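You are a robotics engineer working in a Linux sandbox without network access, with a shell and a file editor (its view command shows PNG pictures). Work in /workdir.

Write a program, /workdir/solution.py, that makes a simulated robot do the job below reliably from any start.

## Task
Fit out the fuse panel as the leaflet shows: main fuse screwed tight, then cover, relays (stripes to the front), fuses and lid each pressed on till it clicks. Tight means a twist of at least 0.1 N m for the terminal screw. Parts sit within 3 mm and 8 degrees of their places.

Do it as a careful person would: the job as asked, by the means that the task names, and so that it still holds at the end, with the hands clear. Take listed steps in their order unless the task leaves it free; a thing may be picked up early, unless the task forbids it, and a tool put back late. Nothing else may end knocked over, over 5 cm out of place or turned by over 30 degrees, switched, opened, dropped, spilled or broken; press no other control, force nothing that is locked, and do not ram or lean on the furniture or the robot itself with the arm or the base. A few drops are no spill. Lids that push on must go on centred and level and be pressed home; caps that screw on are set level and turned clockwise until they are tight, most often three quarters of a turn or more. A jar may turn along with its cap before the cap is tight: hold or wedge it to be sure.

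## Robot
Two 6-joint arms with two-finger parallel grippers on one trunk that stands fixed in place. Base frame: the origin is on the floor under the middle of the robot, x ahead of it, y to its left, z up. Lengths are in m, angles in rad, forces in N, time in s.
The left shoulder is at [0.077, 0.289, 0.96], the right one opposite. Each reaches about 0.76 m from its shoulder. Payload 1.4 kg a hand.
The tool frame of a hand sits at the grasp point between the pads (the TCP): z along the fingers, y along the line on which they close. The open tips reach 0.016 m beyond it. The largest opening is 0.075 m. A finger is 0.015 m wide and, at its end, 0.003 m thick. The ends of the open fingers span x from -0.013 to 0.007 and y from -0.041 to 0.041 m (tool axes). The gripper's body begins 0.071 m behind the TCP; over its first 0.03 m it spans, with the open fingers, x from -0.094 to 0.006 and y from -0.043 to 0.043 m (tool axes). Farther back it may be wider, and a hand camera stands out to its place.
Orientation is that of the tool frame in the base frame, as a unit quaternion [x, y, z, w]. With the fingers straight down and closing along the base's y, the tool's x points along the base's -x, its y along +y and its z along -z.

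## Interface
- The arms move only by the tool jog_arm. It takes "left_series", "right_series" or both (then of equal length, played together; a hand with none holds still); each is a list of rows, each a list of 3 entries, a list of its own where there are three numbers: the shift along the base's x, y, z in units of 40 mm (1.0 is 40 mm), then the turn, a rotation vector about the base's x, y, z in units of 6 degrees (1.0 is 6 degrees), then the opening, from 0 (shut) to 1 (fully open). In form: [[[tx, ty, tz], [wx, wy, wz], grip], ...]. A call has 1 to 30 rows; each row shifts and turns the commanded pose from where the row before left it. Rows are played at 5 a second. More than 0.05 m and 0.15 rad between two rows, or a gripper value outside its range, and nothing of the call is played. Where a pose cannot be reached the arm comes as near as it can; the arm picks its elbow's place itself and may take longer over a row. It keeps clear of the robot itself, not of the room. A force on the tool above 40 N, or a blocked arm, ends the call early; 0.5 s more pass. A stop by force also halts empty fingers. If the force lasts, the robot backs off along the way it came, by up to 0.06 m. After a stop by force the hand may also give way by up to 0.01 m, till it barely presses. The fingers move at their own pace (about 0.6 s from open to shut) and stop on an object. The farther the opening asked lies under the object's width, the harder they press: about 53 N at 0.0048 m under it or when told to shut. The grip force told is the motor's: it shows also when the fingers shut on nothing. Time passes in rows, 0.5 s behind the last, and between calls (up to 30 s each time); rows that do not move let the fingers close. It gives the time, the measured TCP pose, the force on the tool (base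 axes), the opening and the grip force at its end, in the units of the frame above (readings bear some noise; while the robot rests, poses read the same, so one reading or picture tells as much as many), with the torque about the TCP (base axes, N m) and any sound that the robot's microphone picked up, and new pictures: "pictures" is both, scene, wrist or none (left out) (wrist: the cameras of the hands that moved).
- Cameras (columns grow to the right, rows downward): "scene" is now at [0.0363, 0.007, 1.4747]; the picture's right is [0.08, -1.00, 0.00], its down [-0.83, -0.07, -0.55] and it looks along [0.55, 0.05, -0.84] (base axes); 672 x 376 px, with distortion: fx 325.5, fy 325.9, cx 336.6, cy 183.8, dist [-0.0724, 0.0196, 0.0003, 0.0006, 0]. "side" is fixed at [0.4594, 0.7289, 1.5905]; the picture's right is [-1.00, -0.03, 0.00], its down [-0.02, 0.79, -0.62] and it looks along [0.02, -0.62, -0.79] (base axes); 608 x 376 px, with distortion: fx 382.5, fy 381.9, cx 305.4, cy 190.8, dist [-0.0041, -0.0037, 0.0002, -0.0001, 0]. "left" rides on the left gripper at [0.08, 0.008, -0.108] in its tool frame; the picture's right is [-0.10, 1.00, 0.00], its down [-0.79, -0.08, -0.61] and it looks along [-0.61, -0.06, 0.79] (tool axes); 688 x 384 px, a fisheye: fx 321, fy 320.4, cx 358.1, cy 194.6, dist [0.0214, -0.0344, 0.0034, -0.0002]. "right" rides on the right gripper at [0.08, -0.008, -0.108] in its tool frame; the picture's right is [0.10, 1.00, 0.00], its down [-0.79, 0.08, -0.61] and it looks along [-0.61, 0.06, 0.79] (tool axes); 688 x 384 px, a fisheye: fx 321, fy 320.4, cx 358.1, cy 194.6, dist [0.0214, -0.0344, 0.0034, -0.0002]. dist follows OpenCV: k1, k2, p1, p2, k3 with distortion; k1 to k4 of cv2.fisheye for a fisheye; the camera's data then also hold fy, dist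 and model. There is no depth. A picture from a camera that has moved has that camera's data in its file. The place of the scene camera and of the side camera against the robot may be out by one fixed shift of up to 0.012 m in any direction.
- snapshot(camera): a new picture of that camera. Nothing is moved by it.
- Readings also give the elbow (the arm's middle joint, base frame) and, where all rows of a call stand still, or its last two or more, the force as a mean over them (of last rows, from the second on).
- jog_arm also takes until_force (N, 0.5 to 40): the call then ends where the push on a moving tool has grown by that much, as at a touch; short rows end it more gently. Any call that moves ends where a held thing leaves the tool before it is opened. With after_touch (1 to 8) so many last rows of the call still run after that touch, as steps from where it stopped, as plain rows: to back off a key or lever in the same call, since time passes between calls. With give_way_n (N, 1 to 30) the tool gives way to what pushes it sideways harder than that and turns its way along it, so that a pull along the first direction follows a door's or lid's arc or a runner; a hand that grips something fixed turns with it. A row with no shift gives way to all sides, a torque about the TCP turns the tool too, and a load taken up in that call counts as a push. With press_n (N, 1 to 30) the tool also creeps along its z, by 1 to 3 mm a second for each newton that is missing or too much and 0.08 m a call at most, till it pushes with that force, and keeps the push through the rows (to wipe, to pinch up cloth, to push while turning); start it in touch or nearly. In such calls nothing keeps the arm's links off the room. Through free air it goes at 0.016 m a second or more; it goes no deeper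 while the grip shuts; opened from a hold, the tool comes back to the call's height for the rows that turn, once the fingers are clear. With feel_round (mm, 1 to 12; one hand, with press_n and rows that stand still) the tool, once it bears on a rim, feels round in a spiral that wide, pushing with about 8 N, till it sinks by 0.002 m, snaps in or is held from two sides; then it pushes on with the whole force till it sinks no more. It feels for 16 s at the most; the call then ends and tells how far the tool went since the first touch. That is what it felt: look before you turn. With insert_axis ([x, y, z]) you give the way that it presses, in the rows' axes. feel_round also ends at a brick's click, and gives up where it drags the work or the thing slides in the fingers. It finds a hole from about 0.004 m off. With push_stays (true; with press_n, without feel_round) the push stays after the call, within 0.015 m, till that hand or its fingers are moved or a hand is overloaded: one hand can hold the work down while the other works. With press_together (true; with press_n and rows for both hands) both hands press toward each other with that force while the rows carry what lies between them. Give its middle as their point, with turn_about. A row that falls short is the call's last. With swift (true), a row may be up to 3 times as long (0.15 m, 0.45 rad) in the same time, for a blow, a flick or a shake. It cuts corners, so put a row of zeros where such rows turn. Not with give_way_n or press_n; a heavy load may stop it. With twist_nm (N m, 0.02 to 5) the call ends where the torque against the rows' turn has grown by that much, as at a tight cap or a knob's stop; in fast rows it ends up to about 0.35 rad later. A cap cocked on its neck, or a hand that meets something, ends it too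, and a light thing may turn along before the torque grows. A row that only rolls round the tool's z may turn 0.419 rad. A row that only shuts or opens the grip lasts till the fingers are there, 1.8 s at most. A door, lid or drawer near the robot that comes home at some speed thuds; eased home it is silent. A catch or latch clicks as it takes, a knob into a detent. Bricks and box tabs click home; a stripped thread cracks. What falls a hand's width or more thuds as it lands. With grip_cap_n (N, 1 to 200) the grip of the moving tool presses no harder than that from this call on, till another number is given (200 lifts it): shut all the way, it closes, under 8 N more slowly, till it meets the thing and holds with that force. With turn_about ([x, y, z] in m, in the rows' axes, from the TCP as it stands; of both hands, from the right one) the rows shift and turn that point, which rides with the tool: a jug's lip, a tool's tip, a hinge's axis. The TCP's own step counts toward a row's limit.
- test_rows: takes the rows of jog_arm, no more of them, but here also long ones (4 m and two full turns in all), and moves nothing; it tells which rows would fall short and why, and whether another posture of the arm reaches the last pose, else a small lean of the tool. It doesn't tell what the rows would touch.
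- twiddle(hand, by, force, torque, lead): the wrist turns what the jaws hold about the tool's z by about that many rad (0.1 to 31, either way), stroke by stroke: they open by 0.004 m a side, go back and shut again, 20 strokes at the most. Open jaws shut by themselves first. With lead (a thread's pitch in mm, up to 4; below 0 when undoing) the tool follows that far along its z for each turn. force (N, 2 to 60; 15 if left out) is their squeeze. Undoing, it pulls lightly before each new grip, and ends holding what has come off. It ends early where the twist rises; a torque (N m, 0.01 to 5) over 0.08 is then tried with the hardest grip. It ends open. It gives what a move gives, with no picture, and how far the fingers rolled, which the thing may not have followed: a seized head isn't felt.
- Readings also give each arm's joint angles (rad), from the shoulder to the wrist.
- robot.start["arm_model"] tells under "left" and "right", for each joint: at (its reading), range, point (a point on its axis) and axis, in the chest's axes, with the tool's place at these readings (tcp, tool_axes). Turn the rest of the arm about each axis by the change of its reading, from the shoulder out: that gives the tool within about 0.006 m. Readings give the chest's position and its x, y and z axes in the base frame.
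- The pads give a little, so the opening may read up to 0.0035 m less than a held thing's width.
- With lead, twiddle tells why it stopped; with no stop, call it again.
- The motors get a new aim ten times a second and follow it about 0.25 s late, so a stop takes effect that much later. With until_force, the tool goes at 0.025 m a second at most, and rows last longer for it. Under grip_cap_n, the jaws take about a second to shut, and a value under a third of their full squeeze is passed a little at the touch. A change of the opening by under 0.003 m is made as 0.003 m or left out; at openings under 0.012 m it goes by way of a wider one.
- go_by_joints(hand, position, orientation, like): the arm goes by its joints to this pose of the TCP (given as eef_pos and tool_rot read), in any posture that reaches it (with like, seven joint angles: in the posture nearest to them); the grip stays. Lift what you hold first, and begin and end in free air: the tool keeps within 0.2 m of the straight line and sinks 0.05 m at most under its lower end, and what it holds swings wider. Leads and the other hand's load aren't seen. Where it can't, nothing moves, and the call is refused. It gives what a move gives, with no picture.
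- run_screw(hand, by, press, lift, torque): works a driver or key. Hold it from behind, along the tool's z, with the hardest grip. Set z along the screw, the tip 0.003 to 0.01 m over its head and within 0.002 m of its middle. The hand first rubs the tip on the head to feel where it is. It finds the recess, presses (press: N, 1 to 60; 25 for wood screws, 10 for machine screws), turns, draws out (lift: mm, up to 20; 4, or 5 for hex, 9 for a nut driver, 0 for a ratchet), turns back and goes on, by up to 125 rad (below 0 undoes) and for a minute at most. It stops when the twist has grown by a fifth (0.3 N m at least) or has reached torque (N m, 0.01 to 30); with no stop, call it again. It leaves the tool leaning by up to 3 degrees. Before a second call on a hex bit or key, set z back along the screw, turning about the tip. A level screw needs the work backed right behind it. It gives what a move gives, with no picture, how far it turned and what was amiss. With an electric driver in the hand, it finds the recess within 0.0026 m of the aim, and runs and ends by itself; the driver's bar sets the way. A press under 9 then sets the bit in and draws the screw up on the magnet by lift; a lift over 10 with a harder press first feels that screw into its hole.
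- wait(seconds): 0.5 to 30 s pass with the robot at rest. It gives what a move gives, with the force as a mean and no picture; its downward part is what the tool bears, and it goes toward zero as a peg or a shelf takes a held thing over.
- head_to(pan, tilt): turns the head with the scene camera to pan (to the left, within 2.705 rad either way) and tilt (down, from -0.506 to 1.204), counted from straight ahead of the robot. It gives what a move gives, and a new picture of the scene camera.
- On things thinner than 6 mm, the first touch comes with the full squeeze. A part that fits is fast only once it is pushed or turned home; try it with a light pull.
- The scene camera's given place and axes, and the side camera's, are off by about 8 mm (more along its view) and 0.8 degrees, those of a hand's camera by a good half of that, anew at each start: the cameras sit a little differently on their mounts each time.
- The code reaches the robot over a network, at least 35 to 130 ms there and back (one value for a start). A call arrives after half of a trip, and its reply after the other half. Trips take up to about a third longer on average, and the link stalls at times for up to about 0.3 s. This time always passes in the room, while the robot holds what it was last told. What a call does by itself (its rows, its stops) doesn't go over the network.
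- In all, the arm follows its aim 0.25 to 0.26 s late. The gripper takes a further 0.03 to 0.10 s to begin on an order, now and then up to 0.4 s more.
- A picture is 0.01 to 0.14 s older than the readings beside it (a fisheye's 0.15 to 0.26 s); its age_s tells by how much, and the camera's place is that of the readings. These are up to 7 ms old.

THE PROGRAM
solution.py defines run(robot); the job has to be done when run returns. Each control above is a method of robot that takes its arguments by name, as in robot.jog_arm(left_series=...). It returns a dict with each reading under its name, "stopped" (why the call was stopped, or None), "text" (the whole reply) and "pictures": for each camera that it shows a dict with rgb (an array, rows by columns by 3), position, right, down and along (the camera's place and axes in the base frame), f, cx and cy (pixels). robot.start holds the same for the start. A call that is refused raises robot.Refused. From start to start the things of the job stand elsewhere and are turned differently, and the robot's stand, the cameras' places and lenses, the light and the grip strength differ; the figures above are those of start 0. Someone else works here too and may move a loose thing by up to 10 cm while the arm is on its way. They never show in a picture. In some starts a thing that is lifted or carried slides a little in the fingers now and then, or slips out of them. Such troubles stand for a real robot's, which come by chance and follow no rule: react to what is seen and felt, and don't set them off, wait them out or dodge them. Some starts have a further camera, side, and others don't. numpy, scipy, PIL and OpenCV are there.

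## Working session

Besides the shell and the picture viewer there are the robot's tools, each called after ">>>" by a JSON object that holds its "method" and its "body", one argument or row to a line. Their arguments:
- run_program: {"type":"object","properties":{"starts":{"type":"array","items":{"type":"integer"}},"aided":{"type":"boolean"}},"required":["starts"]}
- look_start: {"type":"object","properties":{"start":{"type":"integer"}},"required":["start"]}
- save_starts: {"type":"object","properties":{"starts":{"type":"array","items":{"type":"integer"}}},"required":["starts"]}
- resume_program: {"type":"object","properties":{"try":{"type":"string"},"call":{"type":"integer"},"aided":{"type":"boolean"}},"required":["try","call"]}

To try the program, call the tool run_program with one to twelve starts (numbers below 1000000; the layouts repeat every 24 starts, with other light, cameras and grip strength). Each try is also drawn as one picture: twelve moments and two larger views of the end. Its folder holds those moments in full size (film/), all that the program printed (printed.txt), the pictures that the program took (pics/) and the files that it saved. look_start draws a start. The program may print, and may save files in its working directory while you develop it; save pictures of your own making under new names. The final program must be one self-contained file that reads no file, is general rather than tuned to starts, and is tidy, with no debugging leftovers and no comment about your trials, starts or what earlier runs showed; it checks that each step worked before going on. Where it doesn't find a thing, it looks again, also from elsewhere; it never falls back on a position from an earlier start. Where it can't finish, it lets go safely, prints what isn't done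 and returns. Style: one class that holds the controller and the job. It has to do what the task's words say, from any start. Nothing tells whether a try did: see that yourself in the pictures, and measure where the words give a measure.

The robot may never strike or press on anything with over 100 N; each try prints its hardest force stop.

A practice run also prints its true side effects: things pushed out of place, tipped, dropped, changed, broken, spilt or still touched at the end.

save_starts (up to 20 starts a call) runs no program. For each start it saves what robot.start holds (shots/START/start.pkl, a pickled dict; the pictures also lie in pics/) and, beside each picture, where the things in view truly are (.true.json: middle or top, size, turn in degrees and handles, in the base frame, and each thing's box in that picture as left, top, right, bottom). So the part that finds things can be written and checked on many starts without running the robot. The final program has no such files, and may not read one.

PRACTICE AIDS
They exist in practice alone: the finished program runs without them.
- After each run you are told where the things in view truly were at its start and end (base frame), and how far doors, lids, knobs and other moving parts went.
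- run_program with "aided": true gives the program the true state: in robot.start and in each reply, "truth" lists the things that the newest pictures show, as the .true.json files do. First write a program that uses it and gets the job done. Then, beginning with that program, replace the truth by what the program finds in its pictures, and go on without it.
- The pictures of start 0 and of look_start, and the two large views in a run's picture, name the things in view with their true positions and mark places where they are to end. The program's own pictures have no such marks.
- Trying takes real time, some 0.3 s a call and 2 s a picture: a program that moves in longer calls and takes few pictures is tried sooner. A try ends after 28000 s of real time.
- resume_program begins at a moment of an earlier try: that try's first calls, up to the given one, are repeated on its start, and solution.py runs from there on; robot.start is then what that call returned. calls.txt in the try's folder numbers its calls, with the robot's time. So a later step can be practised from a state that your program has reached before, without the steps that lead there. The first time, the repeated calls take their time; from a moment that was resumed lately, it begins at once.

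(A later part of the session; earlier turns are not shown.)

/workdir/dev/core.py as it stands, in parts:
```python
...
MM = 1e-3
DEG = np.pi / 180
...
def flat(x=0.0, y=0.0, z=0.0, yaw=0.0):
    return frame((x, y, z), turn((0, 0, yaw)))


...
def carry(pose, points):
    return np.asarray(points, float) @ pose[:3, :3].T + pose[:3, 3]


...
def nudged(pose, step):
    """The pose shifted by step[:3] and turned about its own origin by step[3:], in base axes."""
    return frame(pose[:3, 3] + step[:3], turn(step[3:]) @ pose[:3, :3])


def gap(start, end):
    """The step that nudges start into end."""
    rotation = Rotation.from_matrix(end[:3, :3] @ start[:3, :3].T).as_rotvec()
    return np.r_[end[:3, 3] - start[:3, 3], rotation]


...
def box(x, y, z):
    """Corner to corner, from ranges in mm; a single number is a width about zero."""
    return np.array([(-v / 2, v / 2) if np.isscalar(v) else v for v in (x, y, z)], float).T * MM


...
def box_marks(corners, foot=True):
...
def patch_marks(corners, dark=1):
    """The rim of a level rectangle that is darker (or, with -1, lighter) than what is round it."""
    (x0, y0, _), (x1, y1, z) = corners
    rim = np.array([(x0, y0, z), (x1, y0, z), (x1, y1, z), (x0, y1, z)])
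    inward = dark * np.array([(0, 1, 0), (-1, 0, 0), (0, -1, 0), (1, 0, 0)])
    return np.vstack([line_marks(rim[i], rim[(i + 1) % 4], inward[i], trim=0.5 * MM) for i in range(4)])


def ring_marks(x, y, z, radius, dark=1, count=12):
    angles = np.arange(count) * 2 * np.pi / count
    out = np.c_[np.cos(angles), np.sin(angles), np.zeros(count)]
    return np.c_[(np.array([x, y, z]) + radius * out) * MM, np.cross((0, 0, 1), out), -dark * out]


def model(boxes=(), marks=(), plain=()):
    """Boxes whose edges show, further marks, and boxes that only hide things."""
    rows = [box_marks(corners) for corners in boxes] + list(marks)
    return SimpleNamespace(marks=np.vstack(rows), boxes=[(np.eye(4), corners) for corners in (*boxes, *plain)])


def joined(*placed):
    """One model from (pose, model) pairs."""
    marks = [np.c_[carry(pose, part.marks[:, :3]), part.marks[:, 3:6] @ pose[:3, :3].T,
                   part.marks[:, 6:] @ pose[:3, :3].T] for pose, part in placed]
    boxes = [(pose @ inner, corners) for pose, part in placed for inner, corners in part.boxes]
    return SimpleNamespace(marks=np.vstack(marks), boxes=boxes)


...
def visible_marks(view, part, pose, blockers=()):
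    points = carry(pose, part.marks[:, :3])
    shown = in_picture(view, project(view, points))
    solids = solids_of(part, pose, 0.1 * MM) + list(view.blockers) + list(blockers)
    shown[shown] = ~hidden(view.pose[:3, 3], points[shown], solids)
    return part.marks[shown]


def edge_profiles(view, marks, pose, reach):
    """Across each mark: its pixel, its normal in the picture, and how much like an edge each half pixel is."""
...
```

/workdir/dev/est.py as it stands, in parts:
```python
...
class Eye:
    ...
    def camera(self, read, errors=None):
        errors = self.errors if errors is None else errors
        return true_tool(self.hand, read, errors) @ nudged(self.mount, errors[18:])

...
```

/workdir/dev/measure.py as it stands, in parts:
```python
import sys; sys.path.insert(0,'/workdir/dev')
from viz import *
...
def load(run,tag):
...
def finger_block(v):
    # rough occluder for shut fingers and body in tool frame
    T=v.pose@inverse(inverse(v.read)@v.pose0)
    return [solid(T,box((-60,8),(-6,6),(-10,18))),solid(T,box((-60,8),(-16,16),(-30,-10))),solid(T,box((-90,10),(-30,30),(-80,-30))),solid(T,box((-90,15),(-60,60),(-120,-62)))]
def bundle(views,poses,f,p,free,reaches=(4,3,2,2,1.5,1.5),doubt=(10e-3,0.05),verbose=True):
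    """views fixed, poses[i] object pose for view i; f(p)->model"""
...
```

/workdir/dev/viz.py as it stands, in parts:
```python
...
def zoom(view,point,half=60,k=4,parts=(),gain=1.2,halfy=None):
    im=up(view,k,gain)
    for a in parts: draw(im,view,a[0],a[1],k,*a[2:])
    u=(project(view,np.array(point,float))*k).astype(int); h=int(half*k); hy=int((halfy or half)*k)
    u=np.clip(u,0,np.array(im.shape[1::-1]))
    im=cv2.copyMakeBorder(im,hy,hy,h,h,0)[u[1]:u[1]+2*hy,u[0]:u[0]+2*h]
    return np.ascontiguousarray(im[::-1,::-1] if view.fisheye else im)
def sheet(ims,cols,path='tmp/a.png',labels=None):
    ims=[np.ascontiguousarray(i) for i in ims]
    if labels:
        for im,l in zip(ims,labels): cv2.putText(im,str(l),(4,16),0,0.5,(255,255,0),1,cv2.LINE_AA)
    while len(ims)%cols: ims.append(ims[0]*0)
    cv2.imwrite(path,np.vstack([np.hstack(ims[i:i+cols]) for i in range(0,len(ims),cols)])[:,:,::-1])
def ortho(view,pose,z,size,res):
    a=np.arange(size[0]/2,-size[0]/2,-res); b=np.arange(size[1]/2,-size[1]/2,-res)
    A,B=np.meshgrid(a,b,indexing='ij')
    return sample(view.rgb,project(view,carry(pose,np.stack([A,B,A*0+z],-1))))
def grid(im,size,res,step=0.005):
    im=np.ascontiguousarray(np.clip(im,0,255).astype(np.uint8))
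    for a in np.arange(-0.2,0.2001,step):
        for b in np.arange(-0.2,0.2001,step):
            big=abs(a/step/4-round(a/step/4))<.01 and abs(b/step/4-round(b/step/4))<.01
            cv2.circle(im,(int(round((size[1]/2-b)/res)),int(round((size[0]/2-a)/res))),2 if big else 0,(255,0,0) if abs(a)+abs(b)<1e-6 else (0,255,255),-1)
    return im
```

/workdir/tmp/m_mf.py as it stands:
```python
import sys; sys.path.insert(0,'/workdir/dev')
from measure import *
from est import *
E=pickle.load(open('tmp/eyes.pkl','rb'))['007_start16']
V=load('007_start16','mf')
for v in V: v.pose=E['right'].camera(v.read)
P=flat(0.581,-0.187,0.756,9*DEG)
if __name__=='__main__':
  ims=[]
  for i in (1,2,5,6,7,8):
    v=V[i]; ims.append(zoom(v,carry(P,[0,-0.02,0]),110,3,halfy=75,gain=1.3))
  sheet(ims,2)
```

View /workdir/tmp/a.png

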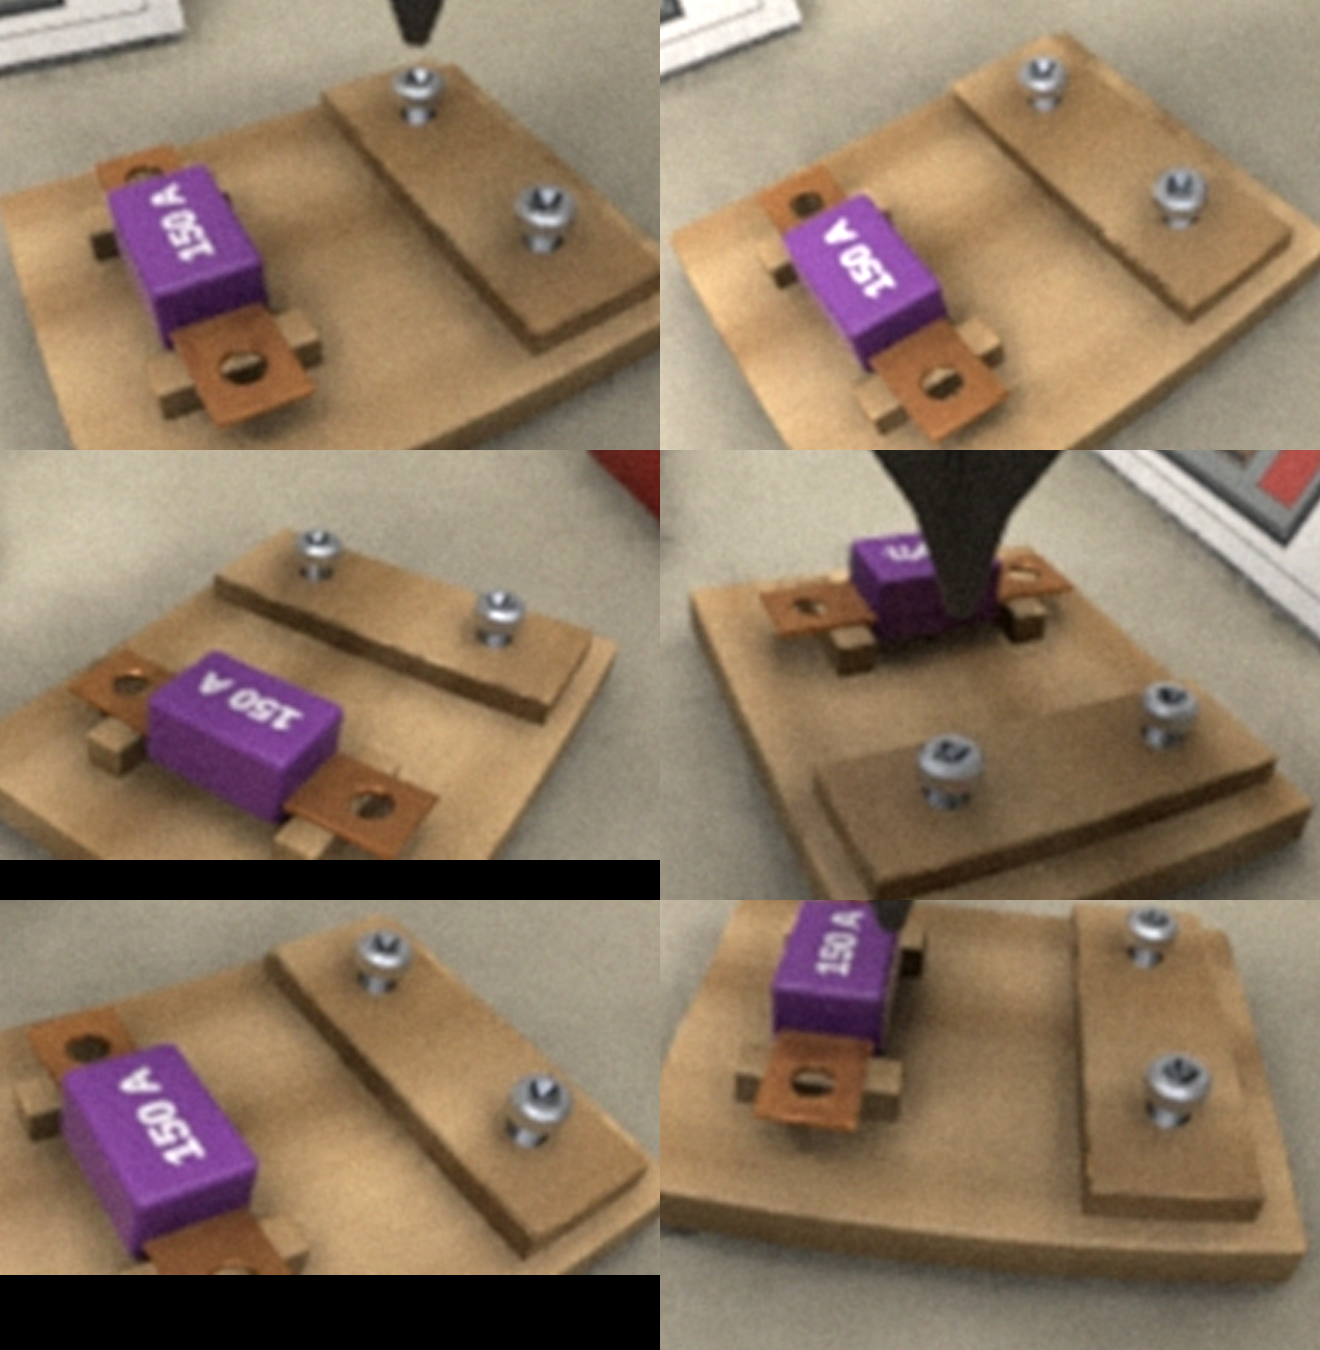

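```bash
cd /workdir; cat > tmp/t11.py <<'E'
import sys; sys.path.insert(0,'/workdir/tmp')
from m_mf import *
P=flat(0.581,-0.187,0.74,9*DEG)@flat(0,-0.03)
ims=[]
for i in (1,2):
  for z in(0.012,0.018):
    ims.append(grid(ortho(V[i],P,z,(0.12,0.14),0.0003)*1.2,(0.12,0.14),0.0003))
sheet(ims,2)
E
python tmp/t11.py
```

```text
(no output)
```

View /workdir/tmp/a.png

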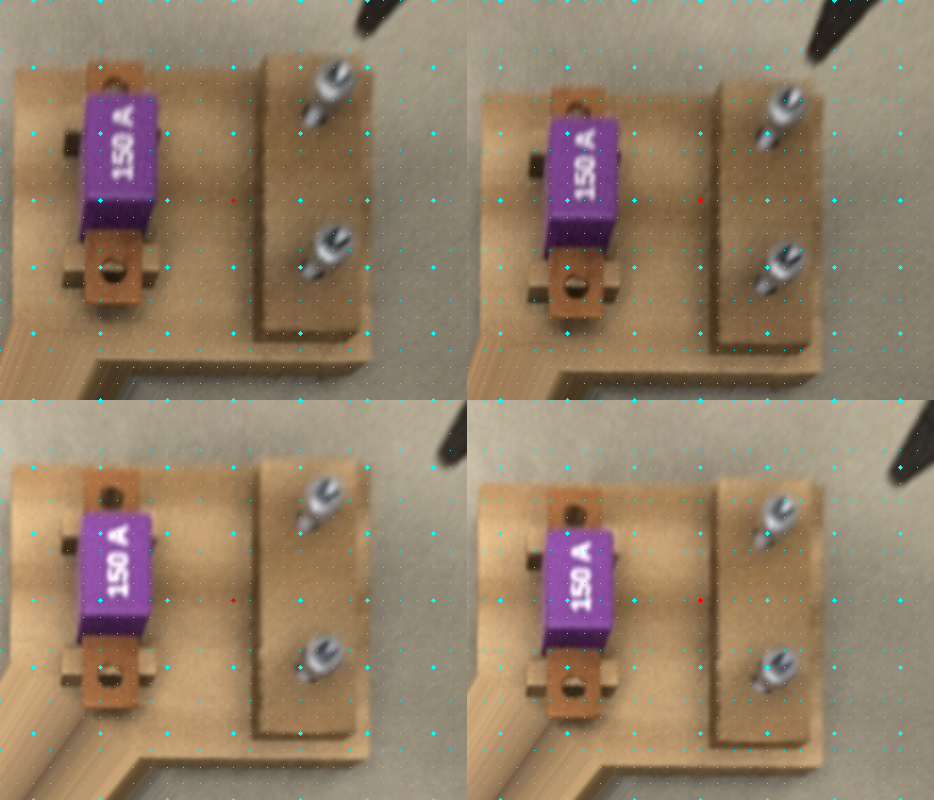

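```bash
cd /workdir; cat > tmp/m_all.py <<'E'
import sys; sys.path.insert(0,'/workdir/dev')
from measure import *
from est import *
E=pickle.load(open('tmp/eyes.pkl','rb'))['007_start16']
def views(tag):
    V=load('007_start16',tag)
    for v in V: v.pose=E[v.hand].camera(v.read); v.blockers=finger_block(v)
    return V
def coarse(v,M,P,span=0.014,dz=(0,)):
    best=(-1,P); m=visible_marks(v,M,P)
    if len(m)<10: return P
    for dx in np.arange(-span,span+1e-6,0.002):
        for dy in np.arange(-span,span+1e-6,0.002):
            Q=nudged(P,np.array([dx,dy,0,0,0,0])); s=np.sqrt(edge_profiles(v,m,Q,2)[3].max(1)).mean()
            if s>best[0]: best=(s,Q)
    return best[1]
def go(tag,f,p,P,free,show,half=110,halfy=75,k=3,centre=(0,0,0.02),rounds=None):
    V=views(tag); M=f(p); Ps=[coarse(v,M,P) for v in V]
    _,Ps=bundle(V,Ps,f,p,[],reaches=(5,4,3),doubt=(1e-3,0.003),verbose=False)
    p,Ps=bundle(V,Ps,f,p,free,reaches=rounds or (5,4,3,3,2,2,2,1.5),doubt=(1e-3,0.005))
    print(np.array([gap(P,Q)*np.r_[[1e3]*3,[1/DEG]*3] for Q in Ps]).round(1))
    M=f(p); sheet([zoom(V[i],carry(Ps[i],centre),half,k,[(M,Ps[i])],halfy=halfy,gain=1.3) for i in show],2)
    pickle.dump((p,Ps),open(f'tmp/fit_{tag}.pkl','wb'))
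    return V,p,Ps
def mf(p):
    p=SimpleNamespace(**p)
    fuse=model([box(2*p.bx,2*p.by,(p.z0,p.z1)),box((p.bx,p.tx),2*p.ty,(p.tz-1,p.tz)),box((-p.tx,-p.bx),2*p.ty,(p.tz-1,p.tz))],[ring_marks(s*p.hx,0,p.tz,p.hr,0) for s in(1,-1)])
    board=model([box(2*p.X,(p.Y0,p.Y1),(0,p.Z)),box(2*p.SX,(p.S0,p.S1),(p.Z,p.SZ)),box((p.R0,p.R1),2*p.RY,(p.Z,p.tz-1)),box((-p.R1,-p.R0),2*p.RY,(p.Z,p.tz-1))])
    return joined((flat(p.fx*MM,p.fy*MM,0,p.fa*DEG),fuse),(np.eye(4),board))
if __name__=='__main__':
  if sys.argv[1]=='mf':
    p=dict(bx=14.5,by=9.5,z0=16,z1=30.5,tx=34,ty=8.1,tz=20,hx=25.4,hr=3.3,X=45,Y0=-77,Y1=30,Z=12,SX=40,S0=-71,S1=-43,SZ=17,R0=17,R1=23,RY=14,fx=0,fy=0,fa=0)
    go('mf',mf,p,flat(0.579,-0.182,0.74,9*DEG),[k for k in p if k not in('fy','tx')],(1,2,5,6),centre=(0,-0.02,0.016))
E
python tmp/m_all.py mf
```

```text
match 0.71 rms 0.36
bx=13.81(0.03), by=9.27(0.02), z0=14.04(0.13), z1=27.54(0.10), ty=8.09(0.02), tz=18.53(0.10), hx=25.68(0.06), hr=3.30(0.04), X=44.65(0.05), Y0=-79.97(0.08), Y1=29.00(0.04), Z=9.46(0.10), SX=39.45(0.05), S0=-71.87(0.07), S1=-44.11(0.04), SZ=15.23(0.10), R0=16.08(0.06), R1=23.63(0.06), RY=13.70(0.03), fx=0.55(0.04), fa=-0.05(0.05)
[[-1.5  5.1  0.3 -0.9 -0.2 -0.2]
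 [-1.   1.8  0.5 -0.6 -0.  -0.5]
 [-0.8  2.5  0.2 -0.6 -0.1 -0.3]
 [-1.8  5.3  0.1 -1.1 -0.1 -0.2]
 [-1.3  3.2 -0.3 -1.3 -0.4 -1.1]
 [-1.4  4.7  1.3 -0.6 -0.  -0.2]
 [-1.1  1.6  0.7 -1.2 -0.1 -0.5]
 [ 2.   5.8  2.1 -0.5  0.  -0.2]
 [15.4  3.5  0.6  1.1 -0.6 -0.7]]
```

View /workdir/tmp/a.png

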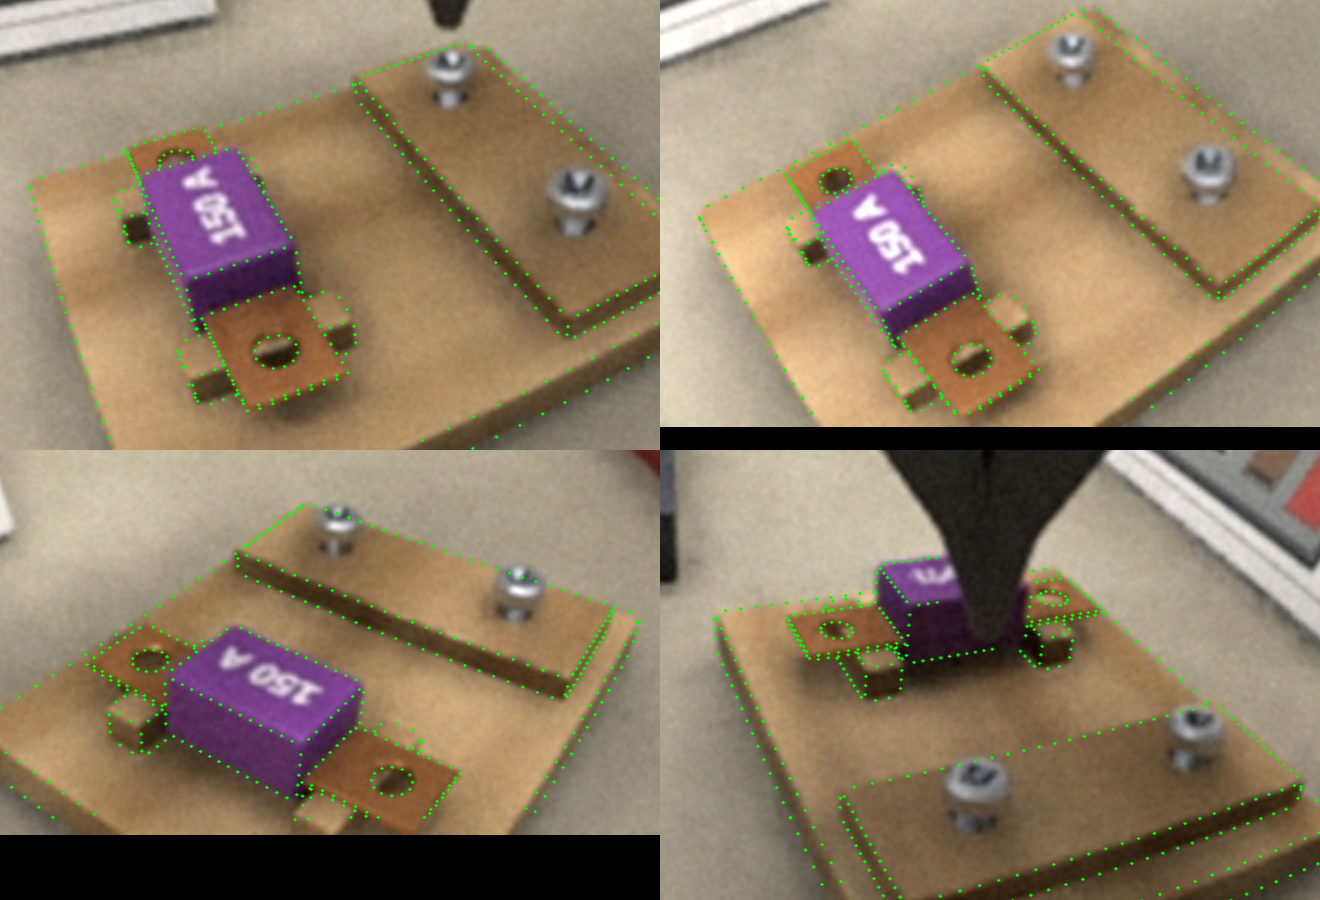

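```bash
cd /workdir; cat >> tmp/m_all.py <<'E'
  if sys.argv[1]=='screw':
    p,Ps=pickle.load(open('tmp/fit_mf.pkl','rb')); V=views('mf')
    Ps=[P@flat(0,0,-0.0026) for P in Ps]
    ims=[]
    def S(x):
        return model(marks=[ring_marks(x,-58,28,4.2,0,16),ring_marks(x,-58,26.3,5.5,0,16),ring_marks(x,-58,23.5,5.5,0,16),ring_marks(x,-58,17.8,3,0,12)])
    for i in(1,2,5,6):
        for x in(-22,22):
            ims.append(zoom(V[i],carry(Ps[i],[x*MM,-0.058,0.023]),20,8,[(S(x),Ps[i])],gain=1.2))
    sheet(ims,4)
  if sys.argv[1]=='relay':
    def f(p):
        p=SimpleNamespace(**p)
        r=model([box(2*p.a,2*p.a,(p.z0,p.z1))],[patch_marks(box((p.s0,p.s1),2*p.sy,(p.z1,p.z1)))])
        h=model([box(2*p.X,2*p.Y,(0,p.Z)),box(2*p.X2,2*p.Y2,(p.Z,p.Z2))])
        return joined((np.eye(4),h),*[(flat(x*p.px*MM,y*p.py*MM,0,a*DEG),r) for x,y,a in((1,1,0),(-1,1,0),(1,-1,-90),(-1,-1,90))])
    p=dict(a=14,z0=26,z1=52,s0=-12,s1=-7,sy=12,X=55,Y=60,Z=12,X2=50,Y2=55,Z2=26,px=26,py=30)
    go('relay',f,p,flat(0.340,-0.224,0.74,8*DEG),[k for k in p if k not in('py','z1')],(0,1,2,3),half=130,halfy=90,k=2.5,centre=(0,0,0.03),rounds=(8,7,6,5,4,3,3,2,2,2,1.5))
E
python tmp/m_all.py screw; cp tmp/a.png tmp/b.png; python tmp/m_all.py relay
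```

```text
match 0.77 rms 0.39
a=13.73(0.01), z0=27.56(0.05), s0=-11.84(0.03), s1=-7.40(0.02), sy=11.63(0.06), X=54.42(0.05), Y=59.82(0.07), Z=12.04(0.18), X2=49.74(0.04), Y2=54.93(0.05), Z2=25.95(0.07), px=25.99(0.02)
[[-3.5 -0.2 -4.2 -0.   0.4  0.1]
 [-3.1 -1.5 -4.5 -0.2  0.2 -0. ]
 [-3.2 -0.2 -4.6 -0.5  0.2  0.3]
 [-3.  -1.4 -3.6 -0.2  0.3  0.1]
 [-2.8  0.  -3.7  0.1  0.1  0.1]
 [-3.  -1.2 -3.6 -0.2 -0.1 -0.5]]
```

View /workdir/tmp/b.png

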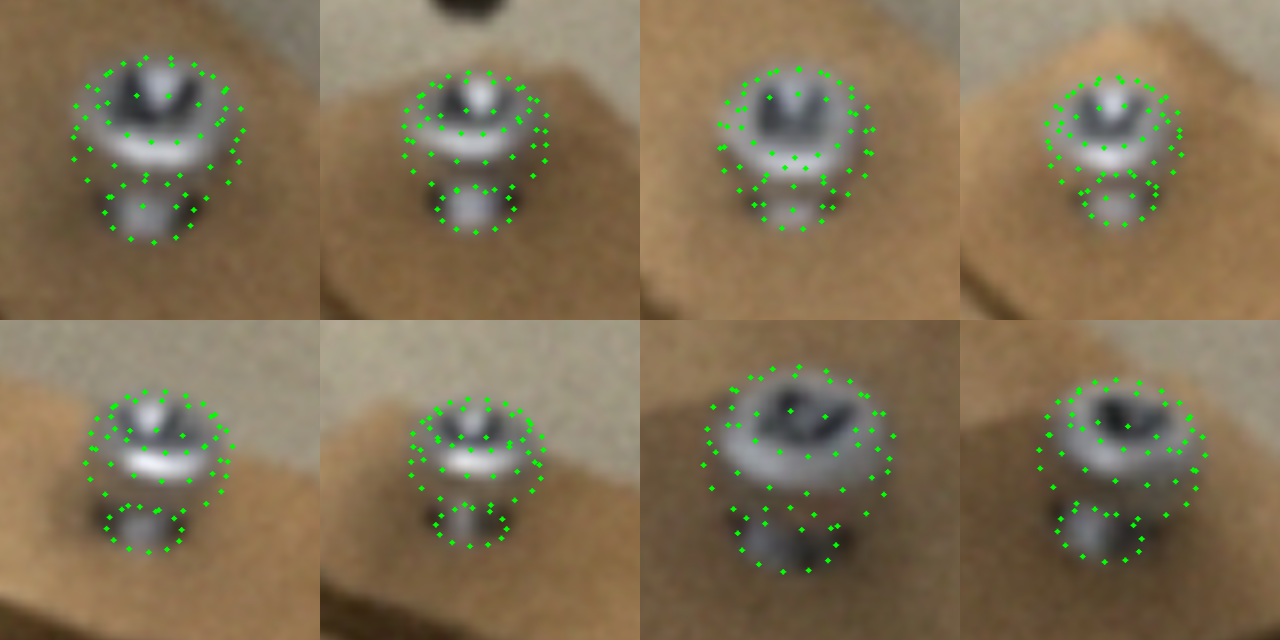

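View /workdir/tmp/a.png

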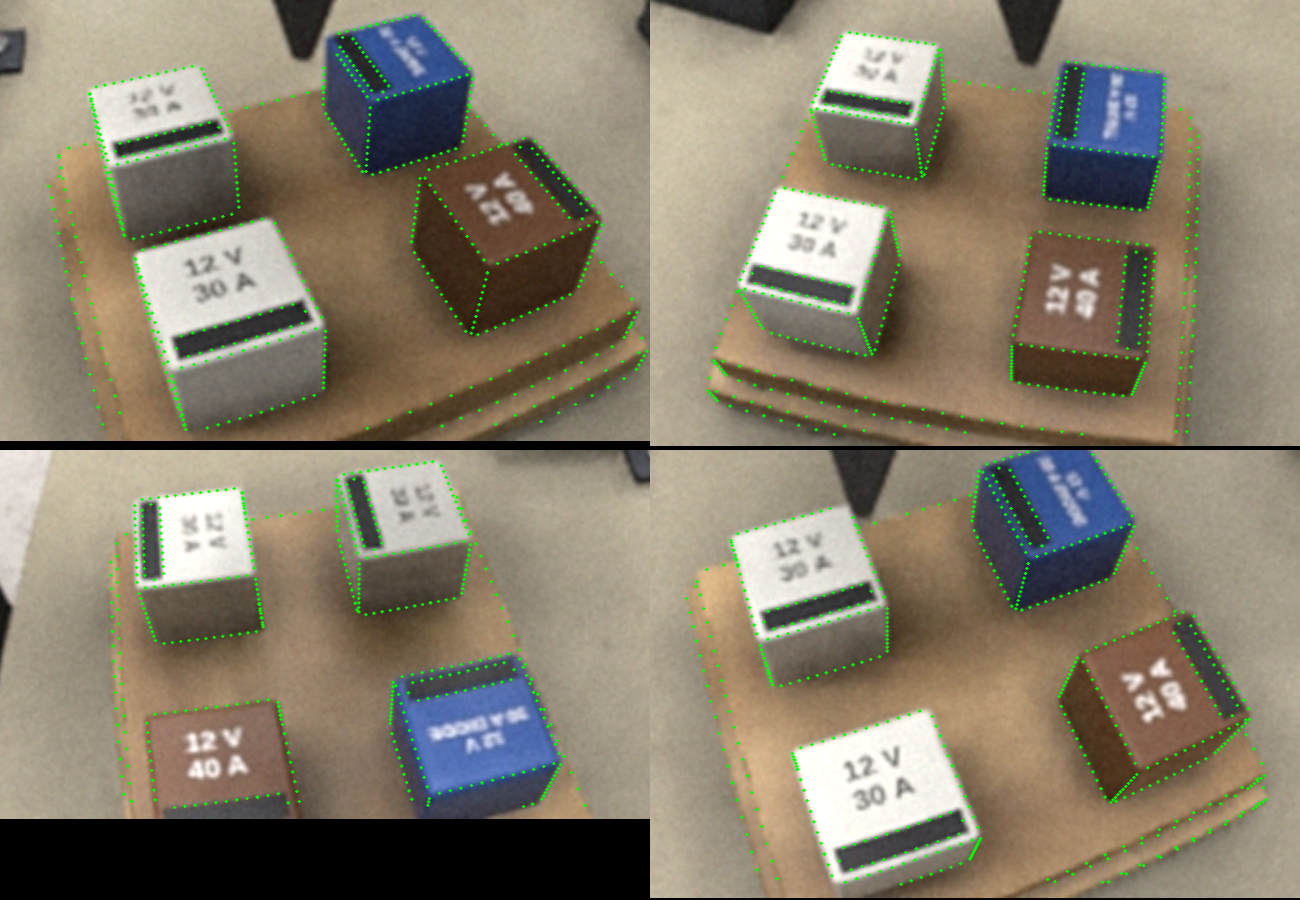

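```bash
cd /workdir; cat >> tmp/m_all.py <<'E'
  if sys.argv[1]=='fuse':
    def f(p):
        p=SimpleNamespace(**p)
        r=model([box(2*p.a,2*p.b,(p.z0,p.z1))])
        h=model([box(2*p.X,2*p.Y,(0,p.Z)),box(2*p.X2,2*p.Y2,(p.Z,p.Z2))])
        return joined((np.eye(4),h),*[(flat(x*p.px*MM,y*p.py*MM,0),r) for x in(1,-1) for y in(-1.5,-.5,.5,1.5)])
    p=dict(a=14.5,b=4.4,z0=27,z1=48,X=55,Y=80,Z=12,X2=50,Y2=75,Z2=26,px=24,py=36)
    go('fuse',f,p,flat(0.416,0.315,0.74,-1*DEG),[k for k in p if k not in('py','Z2')],(0,1,2,3),half=160,halfy=100,k=2,centre=(0,0,0.03),rounds=(8,7,6,5,4,3,3,2,2,2,1.5))
  if sys.argv[1]=='cover':
    def f(p):
        p=SimpleNamespace(**p)
        return model([box(2*p.a,2*p.b,(0,p.z1))])
    p=dict(a=40.5,b=14.5,z1=29.5)
    go('cover',f,p,flat(0.571,-0.370,0.74,142*DEG),['b','z1'],(0,1,2,3),half=110,halfy=75,k=3,centre=(0,0,0.02),rounds=(8,7,6,5,4,3,3,2,2,2,1.5))
  if sys.argv[1]=='lid':
    def f(p):
        p=SimpleNamespace(**p)
        return model([box(2*p.ha,2*p.hb,(p.z1,p.z2))],[box_marks(box(2*p.a,2*p.b,(0,p.z1)))])
    p=dict(a=55.5,b=137.5,z1=50,ha=6,hb=30,z2=64)
    go('lid',f,p,flat(0.555,0.327,0.74,-5*DEG),[k for k in p if k!='b'],(0,1,2,5),half=260,halfy=130,k=1.3,centre=(0,0,0.04),rounds=(8,7,6,5,4,3,3,2,2,2,1.5))
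E
python tmp/m_all.py fuse; cp tmp/a.png tmp/b.png; python tmp/m_all.py cover; cp tmp/a.png tmp/c.png;  python tmp/m_all.py lid
```

```text
match 0.7 rms 0.34
a=13.63(0.02), b=4.32(0.01), z0=27.33(0.07), z1=46.55(0.07), X=54.10(0.05), Y=75.53(0.12), Z=13.83(0.21), X2=49.34(0.03), Y2=74.05(0.05), px=23.79(0.02)
[[-5.7 12.5 -0.3 -0.   0.  -0.5]
 [-5.4 12.5 -0.2  0.4  0.1 -0.3]
 [-4.4 11.9 -0.3  0.8 -0.5 -0.2]
 [-4.5 13.6 -0.7  0.5 -0.2 -0. ]
 [-4.8 11.6 -0.3  0.5 -0.3 -0.3]
 [-7.  13.1 -0.1  0.4  0.4 -0.3]]
match 0.87 rms 0.31
b=14.41(0.03), z1=29.24(0.08)
[[-0.1  7.6 -4.5  0.7 -0.1  1.4]
 [-0.2  6.  -3.5 -0.4 -0.8 -0.4]
 [-0.1  0.9 -4.5 -0.7 -1.   0. ]
 [-0.1  0.4 -4.4 -1.1 -0.7  0.1]]
match 0.48 rms 0.34
a=53.41(0.06), z1=44.76(0.12), ha=6.48(0.02), hb=28.68(0.12), z2=60.07(0.13)
[[-9.4  6.4  3.   0.   0.9  0.5]
 [-7.3  8.3  4.3  0.3  0.7  0.6]
 [-6.6 10.8  2.1  1.3  0.6  1.4]
 [-5.5  9.3  1.5 -2.2  1.4 -0.8]
 [-6.9  7.6  4.5  0.7  0.7  0.5]
 [-5.9  9.   3.5 -0.   1.1  0.1]]
```

View /workdir/tmp/b.png

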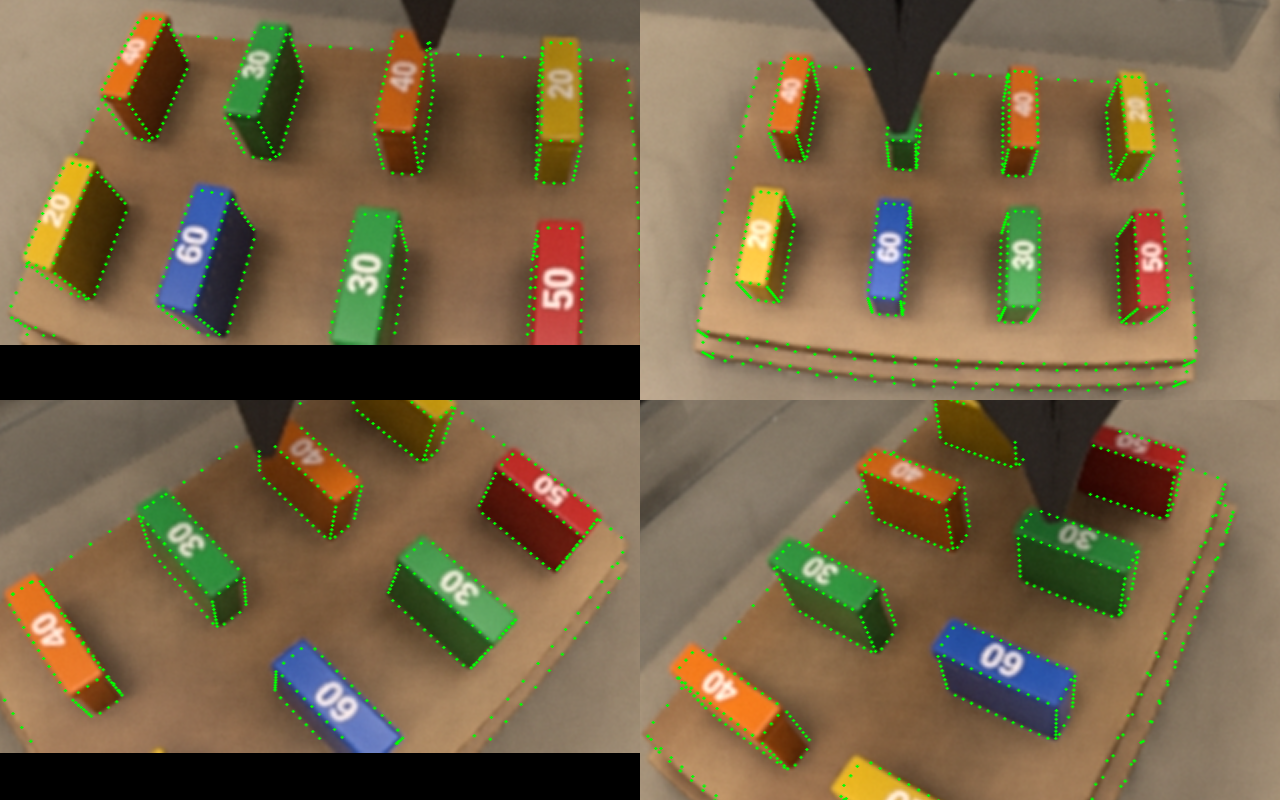

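View /workdir/tmp/c.png

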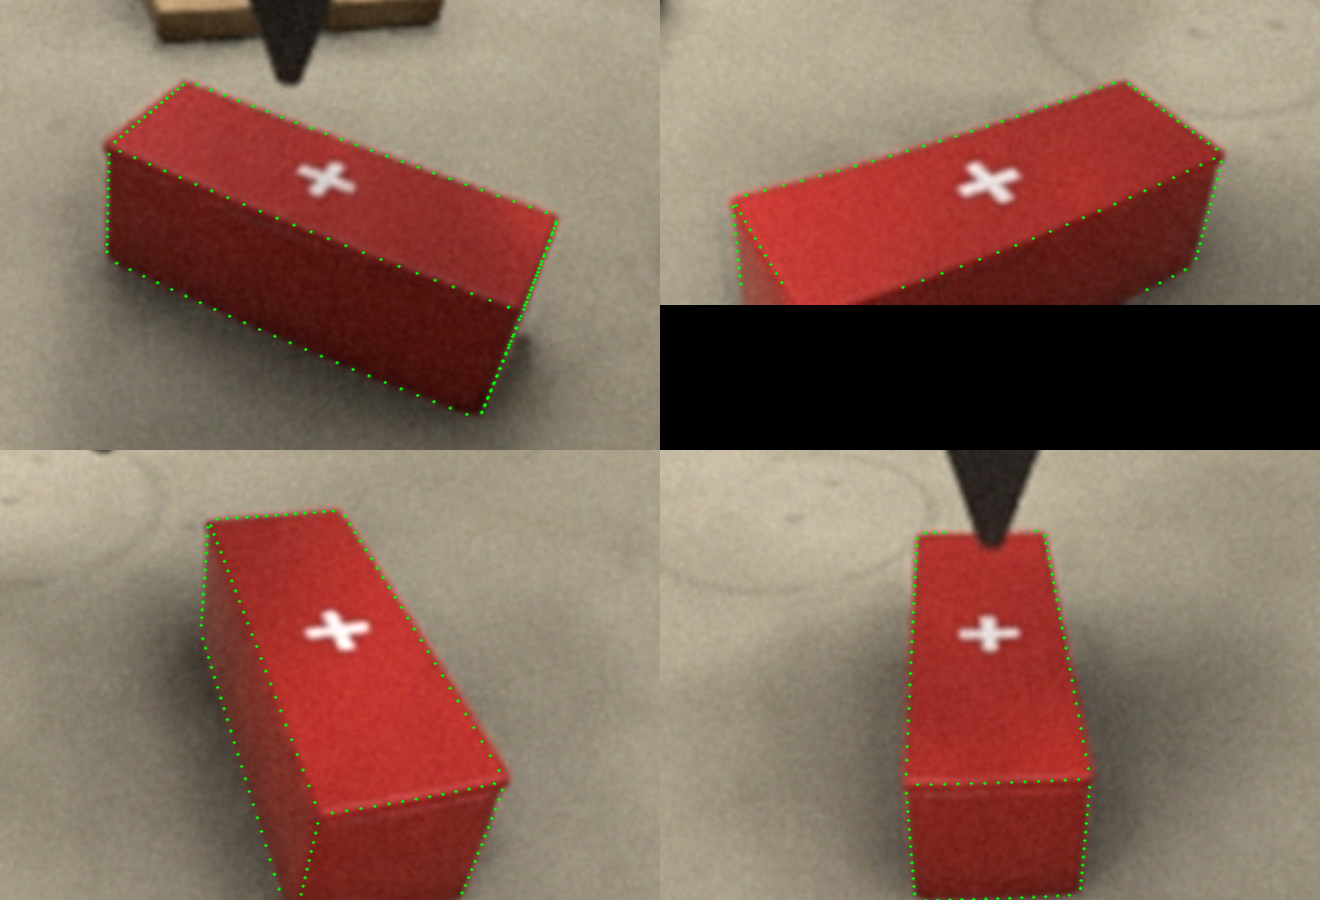

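View /workdir/tmp/a.png

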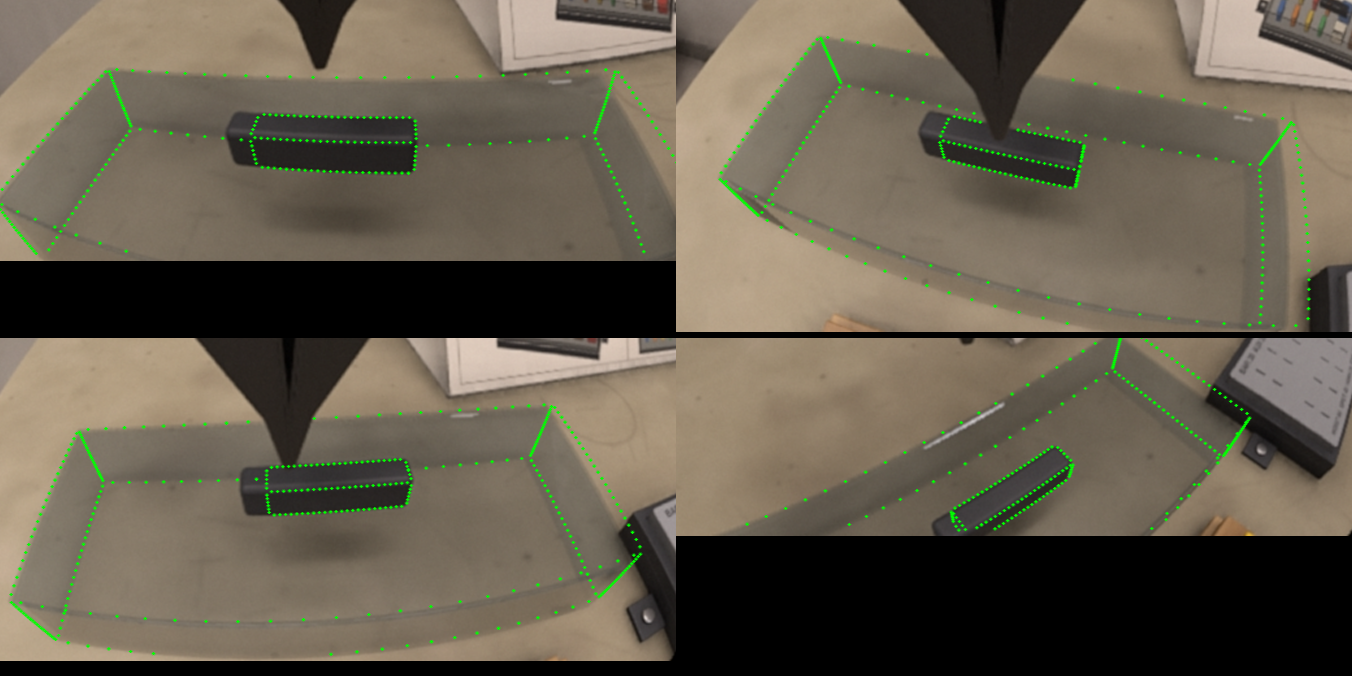

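```bash
cd /workdir; python - <<'E'
import re
s=open('tmp/m_all.py').read()
s=s.replace("r=model([box(2*p.a,2*p.b,(p.z0,p.z1))])","r=model([box(2*p.a,2*p.b,(p.z0,p.z1))])")
s=s.replace("p=dict(a=14.5,b=4.4,z0=27,z1=48,X=55,Y=80,Z=12,X2=50,Y2=75,Z2=26,px=24,py=36)","p=dict(a=14.3,b=4.3,z0=26.5,z1=47.7,X=54.5,Y=79.5,Z=12,X2=49.7,Y2=74.7,Z2=26,px=24,py=36)")
s=s.replace("flat(0.416,0.315,0.74,-1*DEG),[k for k in p if k not in('py','Z2')],(0,1,2,3),half=160,halfy=100,k=2,centre=(0,0,0.03),rounds=(8,7,6,5,4,3,3,2,2,2,1.5))","flat(0.411,0.327,0.74,-1*DEG),[k for k in p if k not in('py','Z2')],(0,3),half=80,halfy=70,k=4,centre=(0,0,0.035),rounds=(3,3,2,2,2,1.5))")
s=s.replace("p=dict(a=55.5,b=137.5,z1=50,ha=6,hb=30,z2=64)","p=dict(a=55.5,b=137.5,z1=48,ha=7,hb=35,z2=64)").replace("flat(0.555,0.327,0.74,-5*DEG)","flat(0.549,0.341,0.74,-4.5*DEG)")
s=s.replace("centre=(0,0,0.04),rounds=(8,7,6,5,4,3,3,2,2,2,1.5))","centre=(0,0,0.04),rounds=(4,3,3,2,2,2,1.5))")
open('tmp/m_all.py','w').write(s)
E
python tmp/m_all.py fuse; cp tmp/a.png tmp/b.png;  python tmp/m_all.py lid
```

```text
match 0.7 rms 0.34
a=14.40(0.02), b=4.32(0.01), z0=28.62(0.07), z1=47.86(0.07), X=54.65(0.05), Y=78.49(0.11), Z=13.72(0.19), X2=49.76(0.03), Y2=74.66(0.05), px=23.84(0.02)
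[[ 0.1  0.5 -1.7  0.   0.2 -0.4]
 [ 0.3  0.5 -1.4  0.4  0.2 -0.3]
 [ 1.2 -0.1 -1.6  0.8 -0.4 -0.3]
 [ 1.   1.9 -1.7  0.6 -0.1 -0. ]
 [ 0.7 -0.3 -1.5  0.5 -0.  -0.3]
 [-0.9  1.  -1.4  0.3  0.3 -0.3]]
match 0.67 rms 0.32
a=55.47(0.04), z1=46.29(0.10), ha=6.11(0.02), hb=34.60(0.03), z2=63.86(0.11)
[[ 1.3 -1.9 -3.8  0.5  0.7  0.1]
 [ 2.3  0.3 -3.6  0.6  0.7  0. ]
 [ 2.1  0.7 -3.1  0.5  0.5  0. ]
 [ 2.6  3.3 -4.   0.1  0.5 -0.8]
 [ 1.9 -1.7 -3.2  0.6  0.7 -0.2]
 [ 2.1 -0.8 -4.2  0.4  0.9 -0.3]]
```

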